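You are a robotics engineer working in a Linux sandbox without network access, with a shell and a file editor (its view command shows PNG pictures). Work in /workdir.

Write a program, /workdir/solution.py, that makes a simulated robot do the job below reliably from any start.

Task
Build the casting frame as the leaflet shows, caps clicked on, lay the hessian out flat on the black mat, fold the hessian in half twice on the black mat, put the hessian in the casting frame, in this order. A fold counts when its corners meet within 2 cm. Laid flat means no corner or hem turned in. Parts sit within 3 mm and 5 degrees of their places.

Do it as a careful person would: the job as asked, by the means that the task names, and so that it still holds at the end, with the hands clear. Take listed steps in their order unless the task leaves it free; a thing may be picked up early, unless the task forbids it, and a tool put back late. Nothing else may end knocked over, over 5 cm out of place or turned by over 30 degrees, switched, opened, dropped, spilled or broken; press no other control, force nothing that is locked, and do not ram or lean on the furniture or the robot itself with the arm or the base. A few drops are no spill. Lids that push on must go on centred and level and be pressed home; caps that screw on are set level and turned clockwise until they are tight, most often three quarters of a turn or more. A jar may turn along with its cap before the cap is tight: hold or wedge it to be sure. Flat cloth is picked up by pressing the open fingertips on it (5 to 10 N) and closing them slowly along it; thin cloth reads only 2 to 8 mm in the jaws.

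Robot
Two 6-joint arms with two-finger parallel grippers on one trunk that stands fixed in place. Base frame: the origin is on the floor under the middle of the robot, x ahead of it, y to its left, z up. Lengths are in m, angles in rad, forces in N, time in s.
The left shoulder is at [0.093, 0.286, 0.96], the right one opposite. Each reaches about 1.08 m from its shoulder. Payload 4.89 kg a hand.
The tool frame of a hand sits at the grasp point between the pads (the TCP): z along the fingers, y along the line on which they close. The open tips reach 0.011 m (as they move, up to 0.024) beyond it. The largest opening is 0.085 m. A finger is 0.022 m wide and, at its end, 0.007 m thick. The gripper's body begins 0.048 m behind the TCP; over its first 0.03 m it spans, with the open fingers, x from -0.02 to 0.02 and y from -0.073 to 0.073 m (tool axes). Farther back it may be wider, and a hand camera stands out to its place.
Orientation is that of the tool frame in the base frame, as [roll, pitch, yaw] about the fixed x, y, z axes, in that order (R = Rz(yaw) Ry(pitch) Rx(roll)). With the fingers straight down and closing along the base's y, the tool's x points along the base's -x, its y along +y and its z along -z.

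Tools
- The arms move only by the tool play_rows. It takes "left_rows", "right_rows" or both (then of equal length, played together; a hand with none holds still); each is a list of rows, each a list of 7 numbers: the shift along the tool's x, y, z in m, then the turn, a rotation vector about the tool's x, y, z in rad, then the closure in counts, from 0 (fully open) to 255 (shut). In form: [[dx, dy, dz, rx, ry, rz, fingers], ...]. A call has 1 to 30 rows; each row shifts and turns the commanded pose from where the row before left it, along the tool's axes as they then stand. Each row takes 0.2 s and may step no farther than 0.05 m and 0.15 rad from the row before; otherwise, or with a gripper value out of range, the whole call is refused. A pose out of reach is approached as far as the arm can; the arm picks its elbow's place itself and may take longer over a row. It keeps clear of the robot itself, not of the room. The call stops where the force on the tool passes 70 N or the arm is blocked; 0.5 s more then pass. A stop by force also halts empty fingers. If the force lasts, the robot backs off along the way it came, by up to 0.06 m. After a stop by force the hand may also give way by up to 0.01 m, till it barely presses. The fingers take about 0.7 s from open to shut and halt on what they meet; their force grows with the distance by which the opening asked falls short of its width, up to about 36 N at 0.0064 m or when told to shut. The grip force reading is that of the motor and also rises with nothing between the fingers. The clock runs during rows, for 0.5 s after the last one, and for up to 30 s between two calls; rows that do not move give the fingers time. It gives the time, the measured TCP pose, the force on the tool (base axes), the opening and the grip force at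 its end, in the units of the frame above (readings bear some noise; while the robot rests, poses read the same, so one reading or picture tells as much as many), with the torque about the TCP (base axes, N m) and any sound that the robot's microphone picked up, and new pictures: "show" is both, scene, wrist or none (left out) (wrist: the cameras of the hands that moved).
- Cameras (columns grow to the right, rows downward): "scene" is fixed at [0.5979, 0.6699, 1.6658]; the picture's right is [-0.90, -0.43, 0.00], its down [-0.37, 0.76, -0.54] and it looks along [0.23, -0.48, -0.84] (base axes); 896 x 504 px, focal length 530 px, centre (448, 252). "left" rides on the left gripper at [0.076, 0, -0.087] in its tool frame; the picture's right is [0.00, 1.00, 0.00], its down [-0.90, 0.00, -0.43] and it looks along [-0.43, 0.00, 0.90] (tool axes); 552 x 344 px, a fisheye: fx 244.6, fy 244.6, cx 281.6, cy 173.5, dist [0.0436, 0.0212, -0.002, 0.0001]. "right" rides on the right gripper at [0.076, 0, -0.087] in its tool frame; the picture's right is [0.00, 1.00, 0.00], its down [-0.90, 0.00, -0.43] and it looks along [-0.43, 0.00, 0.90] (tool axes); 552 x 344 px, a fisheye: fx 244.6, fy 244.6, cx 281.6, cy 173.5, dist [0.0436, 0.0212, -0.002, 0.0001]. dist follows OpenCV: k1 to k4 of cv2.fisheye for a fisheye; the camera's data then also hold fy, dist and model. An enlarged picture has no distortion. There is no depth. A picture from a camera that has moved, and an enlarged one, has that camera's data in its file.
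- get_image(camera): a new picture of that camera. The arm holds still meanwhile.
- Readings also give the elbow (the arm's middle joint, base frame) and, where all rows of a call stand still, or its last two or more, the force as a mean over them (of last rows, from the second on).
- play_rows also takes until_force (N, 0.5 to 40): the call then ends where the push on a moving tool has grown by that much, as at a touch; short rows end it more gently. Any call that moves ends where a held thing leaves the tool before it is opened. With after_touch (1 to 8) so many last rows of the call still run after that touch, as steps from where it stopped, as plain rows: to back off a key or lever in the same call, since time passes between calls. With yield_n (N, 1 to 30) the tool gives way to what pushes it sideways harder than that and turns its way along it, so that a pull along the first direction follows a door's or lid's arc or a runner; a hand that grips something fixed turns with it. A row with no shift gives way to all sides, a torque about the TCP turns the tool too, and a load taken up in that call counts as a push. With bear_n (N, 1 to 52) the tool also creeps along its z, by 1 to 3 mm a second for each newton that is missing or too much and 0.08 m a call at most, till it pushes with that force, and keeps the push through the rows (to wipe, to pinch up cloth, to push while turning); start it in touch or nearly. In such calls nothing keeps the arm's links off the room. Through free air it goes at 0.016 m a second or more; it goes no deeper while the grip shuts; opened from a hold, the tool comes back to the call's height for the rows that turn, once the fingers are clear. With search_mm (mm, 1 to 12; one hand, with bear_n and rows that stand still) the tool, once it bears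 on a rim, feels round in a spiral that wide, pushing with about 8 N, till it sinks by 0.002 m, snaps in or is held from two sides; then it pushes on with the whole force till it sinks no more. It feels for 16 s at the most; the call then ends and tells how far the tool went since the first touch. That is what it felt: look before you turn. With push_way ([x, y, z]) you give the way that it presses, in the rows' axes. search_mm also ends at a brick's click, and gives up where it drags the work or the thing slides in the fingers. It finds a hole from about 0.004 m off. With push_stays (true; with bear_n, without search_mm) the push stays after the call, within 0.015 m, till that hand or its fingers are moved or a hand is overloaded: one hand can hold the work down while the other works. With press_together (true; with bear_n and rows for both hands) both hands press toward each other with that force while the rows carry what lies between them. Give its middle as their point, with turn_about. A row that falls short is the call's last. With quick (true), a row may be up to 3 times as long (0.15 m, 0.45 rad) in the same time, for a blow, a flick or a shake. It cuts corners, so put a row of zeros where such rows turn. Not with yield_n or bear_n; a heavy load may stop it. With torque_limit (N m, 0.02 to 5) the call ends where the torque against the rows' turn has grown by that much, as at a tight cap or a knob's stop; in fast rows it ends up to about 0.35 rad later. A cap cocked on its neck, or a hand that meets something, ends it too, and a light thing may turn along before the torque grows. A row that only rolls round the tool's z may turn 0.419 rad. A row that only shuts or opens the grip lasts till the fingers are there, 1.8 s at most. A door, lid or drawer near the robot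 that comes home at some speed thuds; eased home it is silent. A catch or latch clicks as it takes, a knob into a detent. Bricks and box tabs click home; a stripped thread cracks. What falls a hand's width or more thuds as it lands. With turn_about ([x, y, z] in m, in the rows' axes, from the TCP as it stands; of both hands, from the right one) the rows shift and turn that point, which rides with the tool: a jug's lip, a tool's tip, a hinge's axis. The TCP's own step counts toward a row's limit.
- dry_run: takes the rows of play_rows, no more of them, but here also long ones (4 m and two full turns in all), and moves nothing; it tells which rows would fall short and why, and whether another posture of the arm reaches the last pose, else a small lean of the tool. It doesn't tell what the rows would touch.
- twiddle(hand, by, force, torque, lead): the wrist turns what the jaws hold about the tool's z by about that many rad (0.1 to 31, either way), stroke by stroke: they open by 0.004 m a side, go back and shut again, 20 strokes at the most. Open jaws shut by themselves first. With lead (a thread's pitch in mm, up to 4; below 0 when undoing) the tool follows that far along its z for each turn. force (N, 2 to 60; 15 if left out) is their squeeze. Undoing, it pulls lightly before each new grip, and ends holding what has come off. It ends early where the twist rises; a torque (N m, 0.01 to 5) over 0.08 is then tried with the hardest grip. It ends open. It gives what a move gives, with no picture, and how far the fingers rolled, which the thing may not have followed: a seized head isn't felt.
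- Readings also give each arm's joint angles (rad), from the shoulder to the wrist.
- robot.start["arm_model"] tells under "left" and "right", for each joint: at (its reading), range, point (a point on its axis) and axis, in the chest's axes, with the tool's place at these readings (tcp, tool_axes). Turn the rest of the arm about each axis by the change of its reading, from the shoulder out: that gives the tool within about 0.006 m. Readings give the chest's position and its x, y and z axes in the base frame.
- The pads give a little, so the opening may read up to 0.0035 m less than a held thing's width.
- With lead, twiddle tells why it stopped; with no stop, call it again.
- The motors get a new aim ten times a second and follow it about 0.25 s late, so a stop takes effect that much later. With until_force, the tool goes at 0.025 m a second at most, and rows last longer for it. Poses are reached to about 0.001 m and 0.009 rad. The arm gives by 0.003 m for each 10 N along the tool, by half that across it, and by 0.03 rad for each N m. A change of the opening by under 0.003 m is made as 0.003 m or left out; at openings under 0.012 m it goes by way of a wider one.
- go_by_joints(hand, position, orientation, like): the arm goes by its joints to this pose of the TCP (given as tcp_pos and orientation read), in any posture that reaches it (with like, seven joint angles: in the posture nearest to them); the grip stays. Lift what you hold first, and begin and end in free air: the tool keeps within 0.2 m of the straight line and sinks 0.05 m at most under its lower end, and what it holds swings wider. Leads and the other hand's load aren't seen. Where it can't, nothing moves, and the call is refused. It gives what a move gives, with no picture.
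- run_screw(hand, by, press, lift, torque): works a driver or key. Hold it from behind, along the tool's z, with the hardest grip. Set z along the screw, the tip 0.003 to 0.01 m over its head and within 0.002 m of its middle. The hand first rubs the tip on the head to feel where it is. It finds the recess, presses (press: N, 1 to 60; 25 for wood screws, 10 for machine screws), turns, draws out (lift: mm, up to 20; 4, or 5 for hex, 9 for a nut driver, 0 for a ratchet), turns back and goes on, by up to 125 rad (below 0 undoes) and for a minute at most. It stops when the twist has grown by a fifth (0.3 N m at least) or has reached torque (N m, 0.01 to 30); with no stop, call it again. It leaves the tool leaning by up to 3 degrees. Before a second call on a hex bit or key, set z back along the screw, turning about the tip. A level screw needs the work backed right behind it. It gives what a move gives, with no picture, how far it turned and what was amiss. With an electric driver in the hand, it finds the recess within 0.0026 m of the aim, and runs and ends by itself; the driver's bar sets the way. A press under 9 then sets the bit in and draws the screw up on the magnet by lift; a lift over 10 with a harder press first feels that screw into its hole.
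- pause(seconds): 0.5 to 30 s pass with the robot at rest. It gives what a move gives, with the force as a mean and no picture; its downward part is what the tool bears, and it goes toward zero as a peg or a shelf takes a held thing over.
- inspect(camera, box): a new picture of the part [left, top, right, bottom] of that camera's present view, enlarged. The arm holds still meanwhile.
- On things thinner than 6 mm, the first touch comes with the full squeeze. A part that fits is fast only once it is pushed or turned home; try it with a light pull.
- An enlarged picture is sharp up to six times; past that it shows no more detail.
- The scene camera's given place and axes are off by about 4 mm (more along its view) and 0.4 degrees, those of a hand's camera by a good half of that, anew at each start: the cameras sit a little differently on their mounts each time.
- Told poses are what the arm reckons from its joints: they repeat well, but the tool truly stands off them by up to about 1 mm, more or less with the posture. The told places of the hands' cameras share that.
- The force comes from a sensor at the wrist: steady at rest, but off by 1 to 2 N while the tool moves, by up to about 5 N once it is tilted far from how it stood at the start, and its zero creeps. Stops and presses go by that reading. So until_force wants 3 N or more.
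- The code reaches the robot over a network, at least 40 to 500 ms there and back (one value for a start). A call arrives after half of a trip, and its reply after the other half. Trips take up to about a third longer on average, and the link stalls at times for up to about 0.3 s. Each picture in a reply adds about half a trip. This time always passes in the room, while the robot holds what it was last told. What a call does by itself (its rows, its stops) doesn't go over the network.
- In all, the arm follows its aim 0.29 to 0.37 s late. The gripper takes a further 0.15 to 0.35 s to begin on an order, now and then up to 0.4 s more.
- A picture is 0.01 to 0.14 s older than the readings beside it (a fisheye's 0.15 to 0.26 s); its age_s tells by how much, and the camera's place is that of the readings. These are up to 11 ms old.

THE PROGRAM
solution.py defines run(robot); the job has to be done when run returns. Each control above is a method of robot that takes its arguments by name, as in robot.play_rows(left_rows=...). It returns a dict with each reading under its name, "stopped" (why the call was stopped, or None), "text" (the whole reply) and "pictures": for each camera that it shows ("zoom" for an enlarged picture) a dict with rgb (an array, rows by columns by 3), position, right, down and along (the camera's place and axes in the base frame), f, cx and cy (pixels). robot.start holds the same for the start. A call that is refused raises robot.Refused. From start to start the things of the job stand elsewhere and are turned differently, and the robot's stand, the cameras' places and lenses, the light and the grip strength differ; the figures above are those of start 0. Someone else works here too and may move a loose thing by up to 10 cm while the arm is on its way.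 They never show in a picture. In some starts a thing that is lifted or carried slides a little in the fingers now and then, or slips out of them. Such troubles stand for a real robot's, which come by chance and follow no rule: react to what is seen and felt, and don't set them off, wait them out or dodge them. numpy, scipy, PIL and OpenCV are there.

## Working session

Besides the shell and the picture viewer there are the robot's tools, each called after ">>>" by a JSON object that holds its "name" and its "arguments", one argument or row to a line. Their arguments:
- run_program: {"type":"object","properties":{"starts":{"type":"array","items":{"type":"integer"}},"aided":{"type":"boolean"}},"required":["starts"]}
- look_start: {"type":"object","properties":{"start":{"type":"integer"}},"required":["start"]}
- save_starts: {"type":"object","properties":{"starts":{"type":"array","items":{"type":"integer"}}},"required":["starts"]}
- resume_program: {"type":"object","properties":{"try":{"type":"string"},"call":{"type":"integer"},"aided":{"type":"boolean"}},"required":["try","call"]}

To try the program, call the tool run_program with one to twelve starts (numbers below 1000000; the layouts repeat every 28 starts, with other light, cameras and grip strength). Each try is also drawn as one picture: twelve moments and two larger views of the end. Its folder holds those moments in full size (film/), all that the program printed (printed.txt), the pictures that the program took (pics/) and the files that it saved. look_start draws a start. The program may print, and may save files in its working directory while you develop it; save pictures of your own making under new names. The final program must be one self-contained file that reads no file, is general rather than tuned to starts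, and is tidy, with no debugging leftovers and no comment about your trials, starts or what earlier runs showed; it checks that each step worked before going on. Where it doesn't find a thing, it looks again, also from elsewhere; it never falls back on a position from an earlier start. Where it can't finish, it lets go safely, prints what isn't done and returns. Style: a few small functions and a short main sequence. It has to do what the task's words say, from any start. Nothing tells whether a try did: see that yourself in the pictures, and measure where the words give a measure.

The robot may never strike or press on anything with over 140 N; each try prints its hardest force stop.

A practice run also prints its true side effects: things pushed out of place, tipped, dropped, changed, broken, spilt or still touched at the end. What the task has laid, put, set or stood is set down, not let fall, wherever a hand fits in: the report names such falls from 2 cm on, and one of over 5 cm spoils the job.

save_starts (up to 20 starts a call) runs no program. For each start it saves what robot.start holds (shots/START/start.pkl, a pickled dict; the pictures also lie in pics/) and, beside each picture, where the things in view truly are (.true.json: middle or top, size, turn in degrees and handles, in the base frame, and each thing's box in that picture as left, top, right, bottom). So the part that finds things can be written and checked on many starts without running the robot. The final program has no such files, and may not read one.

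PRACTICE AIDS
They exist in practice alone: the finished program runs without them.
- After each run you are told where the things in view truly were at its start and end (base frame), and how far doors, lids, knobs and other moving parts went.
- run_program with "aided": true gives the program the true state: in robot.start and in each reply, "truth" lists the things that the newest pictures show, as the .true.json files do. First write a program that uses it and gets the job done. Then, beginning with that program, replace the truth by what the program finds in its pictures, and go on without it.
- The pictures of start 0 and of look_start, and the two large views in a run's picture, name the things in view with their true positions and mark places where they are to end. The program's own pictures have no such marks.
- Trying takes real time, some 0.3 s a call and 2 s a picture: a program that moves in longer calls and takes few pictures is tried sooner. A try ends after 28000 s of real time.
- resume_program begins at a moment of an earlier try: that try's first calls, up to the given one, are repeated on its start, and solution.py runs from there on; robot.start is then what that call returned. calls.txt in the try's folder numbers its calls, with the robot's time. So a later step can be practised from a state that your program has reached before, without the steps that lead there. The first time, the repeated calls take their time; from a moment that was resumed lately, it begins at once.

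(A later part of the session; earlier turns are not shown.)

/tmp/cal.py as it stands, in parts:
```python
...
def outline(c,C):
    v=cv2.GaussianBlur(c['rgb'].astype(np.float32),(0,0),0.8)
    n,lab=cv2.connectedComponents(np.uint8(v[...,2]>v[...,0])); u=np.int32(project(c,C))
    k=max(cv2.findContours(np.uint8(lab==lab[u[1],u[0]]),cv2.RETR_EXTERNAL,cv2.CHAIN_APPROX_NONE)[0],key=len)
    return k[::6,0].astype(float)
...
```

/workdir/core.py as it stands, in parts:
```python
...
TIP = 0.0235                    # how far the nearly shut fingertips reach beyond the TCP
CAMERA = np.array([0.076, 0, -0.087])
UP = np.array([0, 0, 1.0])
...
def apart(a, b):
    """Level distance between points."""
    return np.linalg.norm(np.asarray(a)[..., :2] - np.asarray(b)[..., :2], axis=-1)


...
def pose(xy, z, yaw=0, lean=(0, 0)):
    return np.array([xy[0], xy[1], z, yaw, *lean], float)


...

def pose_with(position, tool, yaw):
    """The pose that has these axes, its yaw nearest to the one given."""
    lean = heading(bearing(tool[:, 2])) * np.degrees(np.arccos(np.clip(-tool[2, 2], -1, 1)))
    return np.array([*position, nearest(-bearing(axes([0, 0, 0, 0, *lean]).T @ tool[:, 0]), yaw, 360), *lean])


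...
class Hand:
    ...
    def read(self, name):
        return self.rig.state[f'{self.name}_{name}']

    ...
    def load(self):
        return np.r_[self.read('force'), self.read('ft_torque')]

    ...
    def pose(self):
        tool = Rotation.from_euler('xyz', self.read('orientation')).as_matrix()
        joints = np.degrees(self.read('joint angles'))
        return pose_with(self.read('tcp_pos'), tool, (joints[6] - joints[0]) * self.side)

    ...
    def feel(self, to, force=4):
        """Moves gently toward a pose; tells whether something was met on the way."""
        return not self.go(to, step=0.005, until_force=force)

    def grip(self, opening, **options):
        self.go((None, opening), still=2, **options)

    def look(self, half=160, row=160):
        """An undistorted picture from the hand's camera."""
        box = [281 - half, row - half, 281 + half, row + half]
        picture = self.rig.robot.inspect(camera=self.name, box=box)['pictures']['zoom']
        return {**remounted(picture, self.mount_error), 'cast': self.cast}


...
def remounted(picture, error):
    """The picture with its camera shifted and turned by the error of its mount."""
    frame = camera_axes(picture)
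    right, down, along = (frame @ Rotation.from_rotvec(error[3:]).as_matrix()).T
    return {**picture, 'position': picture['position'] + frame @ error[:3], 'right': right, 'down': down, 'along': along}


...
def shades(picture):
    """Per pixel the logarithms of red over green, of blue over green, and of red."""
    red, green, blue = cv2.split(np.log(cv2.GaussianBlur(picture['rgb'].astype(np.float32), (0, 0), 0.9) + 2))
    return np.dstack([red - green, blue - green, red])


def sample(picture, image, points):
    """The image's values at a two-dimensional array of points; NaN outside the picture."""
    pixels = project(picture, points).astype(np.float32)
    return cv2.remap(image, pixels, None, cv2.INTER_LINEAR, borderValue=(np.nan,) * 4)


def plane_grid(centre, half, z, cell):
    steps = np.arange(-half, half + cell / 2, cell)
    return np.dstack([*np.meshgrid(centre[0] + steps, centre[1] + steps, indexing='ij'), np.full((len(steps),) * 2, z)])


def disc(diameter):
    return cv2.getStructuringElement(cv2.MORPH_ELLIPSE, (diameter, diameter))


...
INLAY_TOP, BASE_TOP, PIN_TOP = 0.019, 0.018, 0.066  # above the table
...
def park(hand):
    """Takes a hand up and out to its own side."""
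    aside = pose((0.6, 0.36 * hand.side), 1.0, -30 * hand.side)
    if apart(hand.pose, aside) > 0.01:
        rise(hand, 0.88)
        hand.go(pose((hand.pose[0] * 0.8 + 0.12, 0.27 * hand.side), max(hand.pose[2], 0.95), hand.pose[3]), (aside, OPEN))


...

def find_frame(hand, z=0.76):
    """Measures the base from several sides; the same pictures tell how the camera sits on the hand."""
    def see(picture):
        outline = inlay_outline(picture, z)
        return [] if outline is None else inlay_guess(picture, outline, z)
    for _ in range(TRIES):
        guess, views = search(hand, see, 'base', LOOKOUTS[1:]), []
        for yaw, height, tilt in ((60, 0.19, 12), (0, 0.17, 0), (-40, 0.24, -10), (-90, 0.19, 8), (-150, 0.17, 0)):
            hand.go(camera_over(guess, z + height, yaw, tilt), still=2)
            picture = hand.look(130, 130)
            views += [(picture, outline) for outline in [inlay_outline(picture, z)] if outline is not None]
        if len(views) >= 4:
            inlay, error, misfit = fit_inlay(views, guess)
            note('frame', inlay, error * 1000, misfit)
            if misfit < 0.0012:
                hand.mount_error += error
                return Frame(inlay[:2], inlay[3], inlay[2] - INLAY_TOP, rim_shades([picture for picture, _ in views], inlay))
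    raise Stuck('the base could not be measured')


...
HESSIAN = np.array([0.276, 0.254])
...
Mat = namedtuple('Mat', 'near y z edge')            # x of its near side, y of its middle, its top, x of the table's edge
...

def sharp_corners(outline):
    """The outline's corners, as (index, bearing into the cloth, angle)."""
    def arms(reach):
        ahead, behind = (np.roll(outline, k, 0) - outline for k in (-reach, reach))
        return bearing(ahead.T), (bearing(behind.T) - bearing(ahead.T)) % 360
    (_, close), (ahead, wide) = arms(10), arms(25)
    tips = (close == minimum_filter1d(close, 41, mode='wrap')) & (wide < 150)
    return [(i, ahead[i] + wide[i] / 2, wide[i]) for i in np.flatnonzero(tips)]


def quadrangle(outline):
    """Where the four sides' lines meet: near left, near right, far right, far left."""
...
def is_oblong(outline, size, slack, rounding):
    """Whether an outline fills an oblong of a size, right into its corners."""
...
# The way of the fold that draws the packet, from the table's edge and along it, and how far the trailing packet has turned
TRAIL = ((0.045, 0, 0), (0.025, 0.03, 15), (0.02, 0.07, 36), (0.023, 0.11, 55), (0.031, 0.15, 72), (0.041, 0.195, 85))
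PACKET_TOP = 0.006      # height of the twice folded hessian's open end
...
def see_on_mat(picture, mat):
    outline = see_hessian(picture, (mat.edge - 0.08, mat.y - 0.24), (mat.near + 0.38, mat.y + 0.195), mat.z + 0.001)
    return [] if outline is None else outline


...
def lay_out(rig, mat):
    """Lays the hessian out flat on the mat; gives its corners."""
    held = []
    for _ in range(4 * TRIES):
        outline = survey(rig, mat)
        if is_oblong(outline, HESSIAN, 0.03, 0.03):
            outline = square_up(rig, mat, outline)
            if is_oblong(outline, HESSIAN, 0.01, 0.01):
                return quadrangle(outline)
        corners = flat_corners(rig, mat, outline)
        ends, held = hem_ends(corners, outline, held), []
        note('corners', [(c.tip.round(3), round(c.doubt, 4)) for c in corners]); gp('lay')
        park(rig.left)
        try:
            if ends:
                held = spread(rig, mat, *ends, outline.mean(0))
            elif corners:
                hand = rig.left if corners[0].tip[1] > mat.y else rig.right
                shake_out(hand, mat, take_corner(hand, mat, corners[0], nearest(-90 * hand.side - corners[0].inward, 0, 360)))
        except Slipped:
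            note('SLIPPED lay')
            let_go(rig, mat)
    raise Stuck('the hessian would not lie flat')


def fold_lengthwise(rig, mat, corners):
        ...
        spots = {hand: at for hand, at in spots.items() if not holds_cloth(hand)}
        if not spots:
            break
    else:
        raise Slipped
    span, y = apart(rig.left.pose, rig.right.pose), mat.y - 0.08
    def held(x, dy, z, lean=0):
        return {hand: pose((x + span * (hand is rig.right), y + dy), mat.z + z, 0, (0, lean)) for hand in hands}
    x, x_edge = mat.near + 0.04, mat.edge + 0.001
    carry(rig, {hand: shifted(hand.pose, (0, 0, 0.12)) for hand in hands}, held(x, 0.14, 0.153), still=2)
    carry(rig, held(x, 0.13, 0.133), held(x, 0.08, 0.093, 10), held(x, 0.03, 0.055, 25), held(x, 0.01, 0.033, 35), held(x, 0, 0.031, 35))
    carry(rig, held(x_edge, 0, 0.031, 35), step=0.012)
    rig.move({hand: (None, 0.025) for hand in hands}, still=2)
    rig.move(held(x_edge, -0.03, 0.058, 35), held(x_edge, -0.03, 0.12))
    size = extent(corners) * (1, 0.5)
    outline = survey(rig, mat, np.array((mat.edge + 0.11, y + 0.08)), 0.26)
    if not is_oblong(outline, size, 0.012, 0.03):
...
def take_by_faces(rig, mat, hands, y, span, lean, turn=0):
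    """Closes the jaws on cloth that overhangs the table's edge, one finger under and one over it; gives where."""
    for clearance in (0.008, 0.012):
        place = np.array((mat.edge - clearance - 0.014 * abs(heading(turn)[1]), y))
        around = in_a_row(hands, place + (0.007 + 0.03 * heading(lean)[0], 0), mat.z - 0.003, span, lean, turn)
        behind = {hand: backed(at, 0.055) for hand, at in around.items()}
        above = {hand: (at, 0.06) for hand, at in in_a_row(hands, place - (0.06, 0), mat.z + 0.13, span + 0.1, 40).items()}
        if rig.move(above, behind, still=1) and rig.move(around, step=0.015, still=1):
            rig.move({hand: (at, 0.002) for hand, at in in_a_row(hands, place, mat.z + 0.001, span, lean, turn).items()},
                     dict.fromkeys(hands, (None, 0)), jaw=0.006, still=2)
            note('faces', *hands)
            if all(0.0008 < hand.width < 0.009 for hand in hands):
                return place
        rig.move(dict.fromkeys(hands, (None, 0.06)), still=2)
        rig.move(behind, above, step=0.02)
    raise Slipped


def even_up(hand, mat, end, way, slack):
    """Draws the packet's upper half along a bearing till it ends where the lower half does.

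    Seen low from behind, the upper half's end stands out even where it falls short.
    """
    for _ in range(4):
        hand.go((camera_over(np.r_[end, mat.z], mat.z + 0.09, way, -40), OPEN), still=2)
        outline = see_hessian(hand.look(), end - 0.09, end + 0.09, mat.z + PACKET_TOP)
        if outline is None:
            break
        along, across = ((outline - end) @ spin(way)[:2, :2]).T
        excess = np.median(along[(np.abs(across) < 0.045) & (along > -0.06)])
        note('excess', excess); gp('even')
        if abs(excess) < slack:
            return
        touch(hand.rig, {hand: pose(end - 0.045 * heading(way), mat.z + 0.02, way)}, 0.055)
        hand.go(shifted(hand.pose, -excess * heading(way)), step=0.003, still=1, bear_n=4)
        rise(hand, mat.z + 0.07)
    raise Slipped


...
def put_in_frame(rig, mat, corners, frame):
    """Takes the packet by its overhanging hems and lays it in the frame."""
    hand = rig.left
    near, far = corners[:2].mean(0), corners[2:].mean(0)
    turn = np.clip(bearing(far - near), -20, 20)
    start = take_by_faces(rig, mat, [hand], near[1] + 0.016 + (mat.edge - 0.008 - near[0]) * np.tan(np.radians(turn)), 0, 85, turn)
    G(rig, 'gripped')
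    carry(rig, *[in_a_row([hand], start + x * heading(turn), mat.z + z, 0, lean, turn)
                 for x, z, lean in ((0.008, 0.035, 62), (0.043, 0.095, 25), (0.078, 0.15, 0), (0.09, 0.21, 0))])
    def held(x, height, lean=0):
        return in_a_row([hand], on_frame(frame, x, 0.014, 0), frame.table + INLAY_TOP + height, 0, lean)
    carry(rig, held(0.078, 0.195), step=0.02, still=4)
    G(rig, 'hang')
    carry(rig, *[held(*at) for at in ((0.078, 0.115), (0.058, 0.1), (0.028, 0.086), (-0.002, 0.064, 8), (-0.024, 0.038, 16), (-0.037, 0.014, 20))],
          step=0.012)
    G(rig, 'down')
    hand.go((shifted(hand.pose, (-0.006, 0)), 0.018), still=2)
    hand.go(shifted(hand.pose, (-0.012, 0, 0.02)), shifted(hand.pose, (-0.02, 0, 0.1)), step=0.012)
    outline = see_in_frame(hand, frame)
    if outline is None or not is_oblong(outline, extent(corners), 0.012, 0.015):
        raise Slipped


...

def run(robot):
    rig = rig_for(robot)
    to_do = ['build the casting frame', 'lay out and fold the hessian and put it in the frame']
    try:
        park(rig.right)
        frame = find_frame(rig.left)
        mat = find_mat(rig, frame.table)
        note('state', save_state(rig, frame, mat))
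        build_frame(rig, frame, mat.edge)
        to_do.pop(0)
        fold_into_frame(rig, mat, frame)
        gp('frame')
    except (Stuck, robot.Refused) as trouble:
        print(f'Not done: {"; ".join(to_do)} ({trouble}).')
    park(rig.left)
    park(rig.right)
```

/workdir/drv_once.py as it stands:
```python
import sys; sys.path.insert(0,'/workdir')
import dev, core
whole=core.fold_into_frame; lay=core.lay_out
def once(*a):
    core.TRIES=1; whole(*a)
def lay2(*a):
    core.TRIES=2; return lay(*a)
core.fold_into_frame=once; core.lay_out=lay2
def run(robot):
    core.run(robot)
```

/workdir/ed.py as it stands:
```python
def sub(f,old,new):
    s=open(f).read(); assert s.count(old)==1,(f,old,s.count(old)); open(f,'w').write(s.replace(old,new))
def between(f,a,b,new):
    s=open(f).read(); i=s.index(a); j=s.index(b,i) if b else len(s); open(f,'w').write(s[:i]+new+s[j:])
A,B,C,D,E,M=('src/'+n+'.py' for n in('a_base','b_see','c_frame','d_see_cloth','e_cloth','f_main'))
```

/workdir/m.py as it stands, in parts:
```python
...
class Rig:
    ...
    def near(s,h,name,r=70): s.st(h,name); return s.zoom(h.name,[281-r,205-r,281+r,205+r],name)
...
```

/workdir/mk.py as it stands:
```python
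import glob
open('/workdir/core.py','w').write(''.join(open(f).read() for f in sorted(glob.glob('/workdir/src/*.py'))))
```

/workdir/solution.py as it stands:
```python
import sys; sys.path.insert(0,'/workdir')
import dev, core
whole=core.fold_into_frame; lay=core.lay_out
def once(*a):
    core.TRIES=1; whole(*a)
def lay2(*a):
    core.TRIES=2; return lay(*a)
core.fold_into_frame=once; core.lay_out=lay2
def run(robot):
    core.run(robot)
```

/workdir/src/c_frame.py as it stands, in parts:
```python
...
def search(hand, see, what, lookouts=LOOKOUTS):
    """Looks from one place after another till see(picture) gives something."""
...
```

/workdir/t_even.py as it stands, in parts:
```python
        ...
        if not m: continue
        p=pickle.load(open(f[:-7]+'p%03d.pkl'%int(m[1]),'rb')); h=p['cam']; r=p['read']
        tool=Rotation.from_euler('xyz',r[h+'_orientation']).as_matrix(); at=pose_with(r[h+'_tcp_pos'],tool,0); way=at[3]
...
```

```bash
cd /workdir; for s in 100_start114 100_start117 100_start106 100_start111 123_start121; do echo $s; grep -m1 -A5 "GAPS fold1" runs/$s/log.txt | cut -c1-250; done; diff <(grep -A14 "^def fold_across" src_110/e_cloth.py) <(grep -A14 "^def fold_across" src/e_cloth.py)
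```

```text
100_start114
[84 p14 321s] GAPS fold1 01:2 23:4 c [[847, 25, 746], [848, 24, 744], [576, 28, 731], [572, 29, 733]] 0.5300 0.7490
[87 p14 344s] faces L[0.5635 0.0229 0.7532][-97.6  67.2 -15.4] F[2.7, 2.0, 4.2] T[-0.34, 0.1, -0.29] w=0.0023 R[ 0.5746 -0.0822  0.7353][98.3 65.9 15.8] F[31.6, -1.0, -51.2] T[0.34, 0.28, 0.34] w=0.0314
[92 p14 367s] faces L[0.5584 0.0233 0.7523][-98.   66.4 -15.3] F[1.7, 2.4, 1.0] T[-0.37, 0.18, -0.37] w=0.0023 R[ 0.5584 -0.0813  0.7527][97.9 66.9 14.9] F[2.4, -0.7, 0.8] T[0.01, 0.24, 0.15] w=0.0023
[101 p15 412s] excess 0.0041
[101 p15 412s] GAPS even 01:2 02:23 03:31 12:23 13:31 23:9 c [[829, 25, 744], [830, 23, 743], [851, 31, 750], [860, 30, 749]] 0.3000 0.7600
[104 p16 416s] survey [ 0.7838 -0.033 ] [([[0.829, 0.025, 0.744], [0.83, 0.023, 0.743], [0.851, 0.031, 0.75], [0.86, 0.03, 0.749]], 0.3, 0.76)]
100_start117
[83 p14 312s] GAPS fold1 01:1 23:5 c [[846, 23, 744], [846, 22, 743], [574, 26, 731], [570, 28, 734]] 0.5200 0.7500
[86 p14 332s] faces L[0.561  0.0194 0.7529][-97.8  66.8 -15. ] F[1.3, -0.3, -0.5] T[0.02, -0.32, 0.17] w=0.0027 R[ 0.5609 -0.0846  0.7515][98.  67.1 15.3] F[2.0, -1.8, -0.6] T[0.24, 0.03, 0.26] w=0.0024
[94 p15 373s] excess 0.0018
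[94 p15 373s] GAPS even 01:1 02:15 03:20 12:15 13:20 23:7 c [[832, 26, 744], [833, 25, 743], [845, 24, 753], [852, 25, 750]] 0.2800 0.7640
[97 p16 377s] survey [ 0.7828 -0.0347] [([[0.832, 0.026, 0.744], [0.833, 0.025, 0.743], [0.845, 0.024, 0.753], [0.852, 0.025, 0.75]], 0.28, 0.764)]
[97 p16 377s] oblong [[ 0.7093  0.0324] [ 0.7093 -0.1015] [ 0.8479 -0.1026] [ 0.856   0.0284]] [0.1426 0.1326] 1.0070 0.0026 0.0034
100_start106
[83 p14 299s] GAPS fold1 01:2 23:10 c [[848, 22, 745], [847, 21, 743], [578, 28, 728], [572, 29, 736]] 0.5300 0.7510
[86 p14 336s] faces L[0.5622 0.0205 0.7518][-98.2  66.7 -15.4] F[1.7, -0.6, 0.1] T[0.03, -0.13, 0.0] w=0.0032 R[ 0.5747 -0.0831  0.7358][98.2 65.7 15.3] F[32.1, -0.5, -51.1] T[0.27, -0.08, 0.2] w=0.0315
[91 p14 367s] faces L[0.5575 0.021  0.7526][-98.1  67.  -15.1] F[1.1, -0.6, 1.6] T[0.06, -0.17, 0.04] w=0.0032 R[ 0.5593 -0.0832  0.7523][98.1 67.2 15.3] F[1.7, -0.1, 1.5] T[0.13, -0.21, 0.01] w=0.0023
[100 p15 410s] excess 0.0024
[100 p15 410s] GAPS even 01:3 02:15 03:16 12:16 13:16 23:7 c [[836, 27, 744], [837, 24, 743], [846, 29, 756], [851, 30, 750]] 0.2800 0.7640
[103 p16 413s] survey [ 0.7839 -0.0341] [([[0.836, 0.027, 0.744], [0.837, 0.024, 0.743], [0.846, 0.029, 0.756], [0.851, 0.03, 0.75]], 0.28, 0.764)]
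100_start111
[84 p14 287s] GAPS fold1 01:2 23:5 c [[847, 26, 747], [846, 25, 745], [572, 27, 732], [571, 28, 737]] 0.5300 0.7490
[87 p14 317s] faces L[0.5614 0.0212 0.7526][-98.   66.7 -15.5] F[0.7, -0.8, 3.6] T[0.18, 0.51, 0.16] w=0.0032 R[ 0.5622 -0.0848  0.7533][98.  66.8 15.3] F[0.6, -0.2, 1.6] T[0.06, -0.01, 0.01] w=0.0028
[96 p15 361s] excess -0.0046
[96 p15 361s] GAPS even 01:2 02:12 03:9 12:14 13:11 23:3 c [[842, 26, 745], [843, 24, 744], [840, 31, 756], [842, 31, 753]] 0.2800 0.7580
[99 p16 364s] survey [ 0.777  -0.0328] [([[0.842, 0.026, 0.745], [0.843, 0.024, 0.744], [0.84, 0.031, 0.756], [0.842, 0.031, 0.753]], 0.28, 0.758)]
[99 p16 364s] oblong [[ 0.7035  0.0327] [ 0.7058 -0.101 ] [ 0.85   -0.102 ] [ 0.846   0.036 ]] [0.1434 0.1359] 1.0000 0.0059 0.0040
123_start121
[395 p38 688s] GAPS fold1 01:3 23:8 c [[847, 25, 745], [845, 24, 743], [578, 30, 727], [572, 31, 733]] 0.5300 0.7510
[398 p38 701s] faces L[0.5608 0.0228 0.7504][-98.4  66.8 -15.3] F[1.7, 0.5, 2.1] T[0.04, 0.4, -0.04] w=0.0023 R[ 0.56   -0.0823  0.7515][98.  66.8 15.3] F[-0.5, 2.1, -1.5] T[-0.04, -0.19, -0.24] w=0.0029
[407 p39 742s] excess -0.0060
[407 p39 742s] GAPS even 01:3 02:23 03:17 12:24 13:19 23:9 c [[846, 26, 745], [845, 24, 743], [830, 37, 758], [838, 38, 754]] 0.2900 0.7590
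[413 p40 757s] excess -0.0032
[413 p40 757s] GAPS even 01:3 02:20 03:15 12:22 13:18 23:7 c [[846, 26, 745], [845, 24, 743], [835, 37, 758], [841, 38, 754]] 0.2800 0.7580
5c5
<     end = far - (start[0] - far[0] + length + 0.023, -0.009)
---
>     end = far - (start[0] - far[0] + length + 0.020, -0.012)
13c13
<     even_up(rig.left, mat, far, 0, 0.005)
---
>     even_up(rig.left, mat, far + (0.0035, 0), 0, 0.003)
```

```bash
cd /workdir; python3 - <<'EOF'
import glob,re,pickle,numpy as np
for f in sorted(glob.glob('runs/*/log.txt')):
    if int(f[5:8]) not in (90,93,98,100,115,123): continue
    F,mat,e=pickle.load(open(f[:-7]+'state.pk','rb')); out=[]
    for s in open(f):
        if '] faces' in s:
            out.append('/'.join(f"{np.linalg.norm(eval(a)):.0f}N,{float(w)*1000:.1f}" for a,w in re.findall(r'F(\[[^\]]*\]) T\[[^\]]*\] w=([\d.]+)',s)))
        if 'GAPS fold1' in s: c=np.array(eval(s.split(' c ')[1].rsplit(']',1)[0]+']')); out.append('end%d,%d'%tuple(c[2:,0]))
    print(f[5:-8].replace('start',''),'edge %.1f near %.1f z %.1f'%(mat[3]*1000,mat[0]*1000,mat[2]*1000),*out[:4])
EOF
```

```text
090_100 edge 592.7 near 626.7 z 742.8 end575,573 4N,2.7/2N,2.4 44N,31.2
090_101 edge 592.4 near 626.4 z 742.7 end575,571 3N,2.9/5N,2.9 4N,4.0
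090_102 edge 590.1 near 625.1 z 742.9 end575,572 6N,2.8/3N,2.4 4N,4.4
090_103 edge 591.7 near 624.7 z 743.5 end575,574 1N,2.2/3N,3.0 1N,4.4
090_104 edge 592.2 near 627.2 z 742.4 end574,572 3N,2.7/3N,2.7 2N,4.4
090_105 edge 592.0 near 627.0 z 742.2 end575,570 2N,2.7/5N,2.4 4N,4.1
090_106 edge 591.5 near 625.5 z 743.0 end575,570 1N,3.2/2N,3.2 2N,4.4
090_107 edge 591.0 near 625.0 z 742.4 end572,567 3N,2.7/6N,2.7 2N,4.0
093_100 edge 592.4 near 627.4 z 743.2 end578,571 4N,2.7/2N,2.4 2N,4.5
093_101 edge 591.9 near 625.9 z 742.3 end573,571 4N,2.9/7N,2.9 5N,4.4
093_104 edge 592.7 near 627.7 z 743.0 end575,570 1N,3.6/2N,2.7 1N,4.4
093_108 edge 590.4 near 625.4 z 743.8 end574,571 3N,2.4/3N,2.7 4N,4.4
093_109 edge 590.6 near 624.6 z 742.4 end572,569 5N,2.3/5N,2.3 2N,13.5 1N,11.9
093_110 edge 590.7 near 625.7 z 742.0 end576,572 5N,2.3/4N,2.7 5N,3.9
093_111 edge 590.7 near 624.7 z 742.8 end576,572 4N,2.4/4N,2.8 5N,4.6
093_98 edge 590.9 near 624.9 z 742.3 end572,571 4N,3.2/4N,2.4 3N,4.0
098_100 edge 592.6 near 627.6 z 742.8 end577,573 2N,2.7/2N,2.7 3N,3.9
098_101 edge 592.4 near 626.4 z 742.3 end574,571 4N,2.9/6N,2.3 4N,4.0
098_104 edge 591.8 near 627.8 z 742.3 end573,571 3N,2.7/2N,2.7 2N,4.4
098_106 edge 591.4 near 626.4 z 742.4 end576,570 1N,3.7/2N,3.2 2N,6.9
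098_109 edge 591.7 near 624.7 z 741.8 end576,572 3N,2.3/2N,2.6 1N,4.0
098_110 edge 589.9 near 624.9 z 741.8 end573,570 7N,2.3/4N,3.1 6N,3.9
098_111 edge 590.4 near 624.4 z 742.2 end576,573 4N,3.2/2N,2.8 4N,10.9 4N,8.4
098_112 edge 592.9 near 624.9 z 741.9 end576,574 4N,2.9/4N,3.2 4N,10.8 5N,4.0
100_106 edge 592.0 near 626.0 z 742.3 end578,572 2N,3.2/60N,31.5 2N,3.2/2N,2.3 2N,4.8
100_111 edge 591.0 near 625.0 z 743.4 end572,571 4N,3.2/2N,2.8 5N,4.6
100_112 edge 593.1 near 625.1 z 741.7 end577,573 48N,32.5/53N,31.2 3N,2.9/5N,2.5 5N,4.0
100_113 edge 589.0 near 624.0 z 741.2 end571,570 2N,2.7/2N,2.7 2N,4.8
100_114 edge 592.2 near 625.2 z 742.5 end576,572 5N,2.3/60N,31.4 3N,2.3/3N,2.3 end571,817
100_115 edge 590.8 near 624.8 z 742.9 end576,572 4N,2.3/3N,2.3 6N,4.2
100_116 edge 589.5 near 623.5 z 742.8 end577,572 2N,2.7/1N,2.7 end569,583 4N,2.7/2N,2.7
100_117 edge 591.2 near 625.2 z 741.7 end574,570 1N,2.7/3N,2.4 5N,13.9 5N,11.2
100_118 edge 591.1 near 625.1 z 742.7 end575,570 2N,2.8/4N,2.8 end822,571 2N,2.8/4N,2.8
100_119 edge 590.1 near 625.1 z 742.4 end575,572 5N,2.9/5N,2.3
115_106 edge 592.3 near 627.3 z 742.0 end576,571 2N,3.2/3N,2.8 2N,4.4
115_111 edge 590.8 near 624.8 z 743.2 end575,572 3N,2.8/2N,3.2 4N,3.8
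115_112 edge 592.7 near 625.7 z 742.3
115_114 edge 590.8 near 624.8 z 742.3 end580,571 3N,2.6/4N,3.3 3N,4.0
115_116 edge 589.5 near 623.5 z 742.6 end578,571 2N,2.3/2N,2.3
115_117 edge 591.7 near 625.7 z 742.7 end573,571 3N,3.2/2N,3.6 5N,4.4
115_118 edge 591.6 near 625.6 z 742.6 end575,570 2N,3.1/4N,2.8 3N,3.9
115_119 edge 590.1 near 625.1 z 743.0 end574,570 6N,2.9/5N,2.3 5N,4.0
123_120 edge 590.6 near 624.6 z 741.7 end575,570 7N,2.7/9N,2.7 3N,4.4
123_121 edge 589.3 near 623.3 z 741.8 end578,572 3N,2.3/3N,2.9
123_122 edge 589.4 near 622.4 z 742.2 end572,569 2N,2.7/3N,2.7 3N,3.9
123_123 edge 590.3 near 624.3 z 742.8 end576,571 4N,2.5/1N,3.1 4N,4.3
123_124 edge 591.4 near 625.4 z 741.7 end576,582 6N,4.1/4N,2.7 7N,4.4
123_125 edge 590.4 near 624.4 z 740.6
123_126 edge 590.3 near 625.3 z 743.2 end571,570 4N,2.9/0N,2.9 5N,4.3
123_127 edge 589.8 near 623.8 z 741.7 end574,570 5N,2.7/2N,3.0 4N,4.6
```

```bash
cd /workdir; python3 - <<'EOF'
from ed import *
sub(E,"for clearance in (0.008, 0.012):","for clearance in (0.0105, 0.014):")
sub(E,"x, x_edge = mat.near + 0.04, mat.edge + 0.001","x, x_edge = mat.near + 0.04, mat.edge - 0.0015")
sub(E,"(0.023, 0.11, 55), (0.031, 0.15, 72), (0.041, 0.195, 85))","(0.022, 0.11, 55), (0.029, 0.15, 72), (0.039, 0.195, 85))")
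sub(E,"length + 0.020, -0.012)","length + 0.022, -0.007)")
sub(E,"(mat.edge - 0.008 - near[0])","(mat.edge - 0.01 - near[0])")
sub(E,"along[(np.abs(across) < 0.045) & (along > -0.06)]","along[(np.abs(across - 0.025) < 0.02) & (along > -0.04)]")
sub(E,"far + (0.0035, 0), 0, 0.003)","far + (0.003, 0), 0, 0.003)")
EOF
python3 mk.py; cat > t_flat.py <<'EOF'
import sys,re,glob,pickle,numpy as np,core
from core import *
core.note=lambda *a:None
out=[]
for f in sorted(glob.glob('runs/*/log.txt')):
    if int(f[5:8])<85: continue
    try: F,mat,e=pickle.load(open(f[:-7]+'state.pk','rb')); mat=Mat(*mat)
    except Exception: continue
    for l in open(f):
        m=re.match(r'\[\d+ p(\d+) \d+s\] GAPS flat',l)
        if not m: continue
        p=pickle.load(open(f[:-7]+'p%03d.pkl'%int(m[1]),'rb'))
        P={**remounted(p,p['err']),'cast':p['cast']}; o=see_on_mat(P,mat)
        t=[t for t in p['truth'] or [] if t['name']=='hessian']
        if not len(o) or not t: continue
        out.append((f[5:-8].replace('start','')+':'+m[1],{k:P[k] for k in ('rgb','position','right','down','along','f','cx','cy','cast')},mat,o,t[0]))
pickle.dump(out,open('flat_cases.pk','wb'))
EOF
python3 t_flat.py; cat > t_flat2.py <<'EOF'
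import pickle,numpy as np,core
from core import *
core.note=lambda *a:None
for tag,P,mat,o,t in pickle.load(open('flat_cases.pk','rb')):
    q=quadrangle(o); c=np.array(t['own_corners']); err=apart(c[:,None],q).min(1).max()*1000
    blunt=apart(o[:,None],q).min(0).max()*1000
    hull=cv2.convexHull(np.float32(o*1000)); dent=max(cv2.pointPolygonTest(hull,tuple(map(float,p*1000)),True) for p in o[::2])
    grid=plane_grid(q.mean(0),0.16,mat.z+0.002,0.001); light=np.nan_to_num(sample(P,shades(P),grid)[...,2])
    m=np.zeros(light.shape,np.uint8); cv2.fillPoly(m,[np.int32((o-grid[0,0,:2])[:,::-1]*1000)],1); m=cv2.erode(m,disc(9))
    crease=(cv2.morphologyEx(light,cv2.MORPH_BLACKHAT,disc(9))*m).max()
    print(tag,'err %.0f blunt %.1f dent %.1f crease %.2f'%(err,blunt,dent,crease),t['lies_open'],t['top_z'],'<<<' if err>12 else '')
EOF
python3 t_flat2.py | sort -k3 -n | awk 'NR>25 || $5>5.5 || $7>4 || $9>0.12'
```

```text
Traceback (most recent call last):
  File "/workdir/t_flat.py", line 13, in <module>
    P={**remounted(p,p['err']),'cast':p['cast']}; o=see_on_mat(P,mat)
                                      ~^^^^^^^^
KeyError: 'cast'
Traceback (most recent call last):
  File "/workdir/t_flat2.py", line 4, in <module>
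    for tag,P,mat,o,t in pickle.load(open('flat_cases.pk','rb')):
                                     ~~~~^^^^^^^^^^^^^^^^^^^^^^
FileNotFoundError: [Errno 2] No such file or directory: 'flat_cases.pk'
```

```bash
cd /workdir; sed -i "s/        P={\*\*remounted(p,p\['err'\]),'cast':p\['cast'\]}; o=/        if 'cast' not in p: continue\n        P={**remounted(p,p['err']),'cast':p['cast']}; o=/" t_flat.py; python3 t_flat.py; python3 t_flat2.py | sort -k3 -n | awk 'NR>40 || $5>5.5 || $7>4 || $9>0.12'; python3 t_flat2.py | wc -l
```

```text
090_106:13 err 4 blunt 4.2 dent 4.5 crease 0.05 1.0 0.748 
093_108:46 err 4 blunt 6.5 dent 2.7 crease 0.05 1.0 0.748 
123_120:38 err 4 blunt 3.7 dent 4.2 crease 0.06 1.0 0.748 
098_101:13 err 5 blunt 3.5 dent 4.1 crease 0.05 1.0 0.748 
100_117:13 err 5 blunt 3.9 dent 4.1 crease 0.04 1.0 0.747 
115_116:15 err 5 blunt 3.4 dent 4.4 crease 0.03 0.99 0.749 
093_104:58 err 6 blunt 5.7 dent 4.0 crease 0.04 1.0 0.749 
100_119:13 err 6 blunt 5.0 dent 2.8 crease 0.05 1.0 0.749 
123_122:36 err 6 blunt 5.5 dent 2.8 crease 0.04 1.0 0.75 
090_102:13 err 7 blunt 5.7 dent 3.9 crease 0.04 1.0 0.752 
098_110:13 err 7 blunt 6.8 dent 3.8 crease 0.04 1.0 0.748 
100_112:13 err 7 blunt 5.5 dent 3.1 crease 0.04 1.0 0.748 
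115_111:13 err 7 blunt 6.1 dent 3.7 crease 0.04 1.0 0.748 
100_114:67 err 8 blunt 5.1 dent 3.1 crease 0.03 1.0 0.751 
100_117:47 err 8 blunt 5.3 dent 5.8 crease 0.04 1.0 0.753 
100_116:73 err 9 blunt 6.6 dent 5.7 crease 0.03 0.98 0.76 
100_116:51 err 10 blunt 7.0 dent 5.9 crease 0.03 0.99 0.76 
100_118:42 err 10 blunt 6.1 dent 14.0 crease 0.04 0.99 0.756 
090_107:17 err 11 blunt 4.0 dent 9.1 crease 0.05 1.0 0.753 
100_114:50 err 13 blunt 8.0 dent 3.0 crease 0.03 1.0 0.751 <<<
090_100:40 err 16 blunt 8.3 dent 17.5 crease 0.06 0.98 0.758 <<<
123_124:41 err 25 blunt 9.8 dent 4.4 crease 0.45 0.98 0.756 <<<
55
```

```bash
cd /workdir; python3 - <<'EOF'
import glob,re
n=0
for f in sorted(glob.glob('runs/*/log.txt')):
    L=open(f).read().split('\n')
    if not any('cap above' in s for s in L) and not any('LOST' in s for s in L): continue
    n+=1; out=[]
    for s in L:
        if 'CAP FAILED' in s: out.append('CAPFAIL w='+re.search(r'w=([\d.]+)',s)[1])
        if 'LOST' in s: out.append('LOST'+str(re.findall(r"'tilt': (\d+)",s)))
        if 'cap above' in s:
            t=[int(x) for x in re.findall(r'\], (\d+)\)',s)]
            if t and max(t)>20: out.append(f'captilt{t}')
        if 'on its side' in s or 'stray' in s and 'strip' not in s: out.append('s')
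    if out: print(f[5:-8].replace('start',''),' '.join(out)[:200])
print(n)
EOF
```

```text
076_58 LOST['0', '90']
076_60 CAPFAIL w=0.0177
076_61 CAPFAIL w=0.0
076_66 LOST['94', '0']
080_59 LOST['59', '0']
080_64 LOST['0', '0']
080_66 LOST['0', '38']
083_69 s s s s s s s s s s
083_73 LOST['0', '90'] s s s s s s s s s s s s s s s s s s LOST['0', '0']
093_100 CAPFAIL w=0.0177
093_104 s s s s s s
093_110 CAPFAIL w=0.0
093_98 LOST['0', '90'] s s s s CAPFAIL w=0.0
123_120 CAPFAIL w=0.0176
123_124 LOST['0', '0']
123_126 LOST['0', '6']
40
```

```bash
cd /workdir; python3 - <<'EOF'
from ed import *
sub(D,"def sharp_corners(outline):",'''def is_puckered(picture, outline, z):
    """Whether a dark crease shows within the outline, as beside a corner that is tucked under."""
    grid = plane_grid(outline.mean(0), 0.2, z, 0.001)
    light = np.nan_to_num(sample(picture, shades(picture), grid)[..., 2])
    within = cv2.fillPoly(np.zeros(light.shape, np.uint8), [np.int32(1000 * (outline - grid[0, 0, :2])[:, ::-1])], 1)
    return (cv2.morphologyEx(light, cv2.MORPH_BLACKHAT, disc(9)) * cv2.erode(within, disc(9))).max() > 0.2


def sharp_corners(outline):''')
sub(E,"if is_oblong(outline, HESSIAN, 0.01, 0.01):","if is_oblong(outline, HESSIAN, 0.01, 0.009) and not is_puckered(rig.left.look(150, 150), outline, mat.z):")
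sub(A,"CAMERA = np.array","TABLE = 0.74                    # the table's height, till it is measured\nCAMERA = np.array")
sub(C,"def find_frame(hand, z=0.76):","def find_frame(hand, z=TABLE + INLAY_TOP):")
sub(M,"def run(robot):",'''def withdraw(hand):
    """Sets down whatever the hand still holds and takes the hand away."""
    if hand.opening < 0.003 and hand.width > 0.0008:
        hand.feel(np.r_[hand.pose[:2], TABLE + TIP, hand.pose[3:]])
        hand.grip(hand.width + 0.02, jaw=0.004)
    park(hand)


def run(robot):''')
sub(M,"""    park(rig.left)
    park(rig.right)
""","""    withdraw(rig.left)
    withdraw(rig.right)
""")
EOF
python3 mk.py; cat > t_flat3.py <<'EOF'
import pickle,numpy as np,core
from core import *
print([tag for tag,P,mat,o,t in pickle.load(open('flat_cases.pk','rb')) if is_puckered(P,o,mat.z)])
EOF
python3 t_flat3.py; cp drv_once.py solution.py; cp -r src src_124
```

```text
['123_124:41']
```

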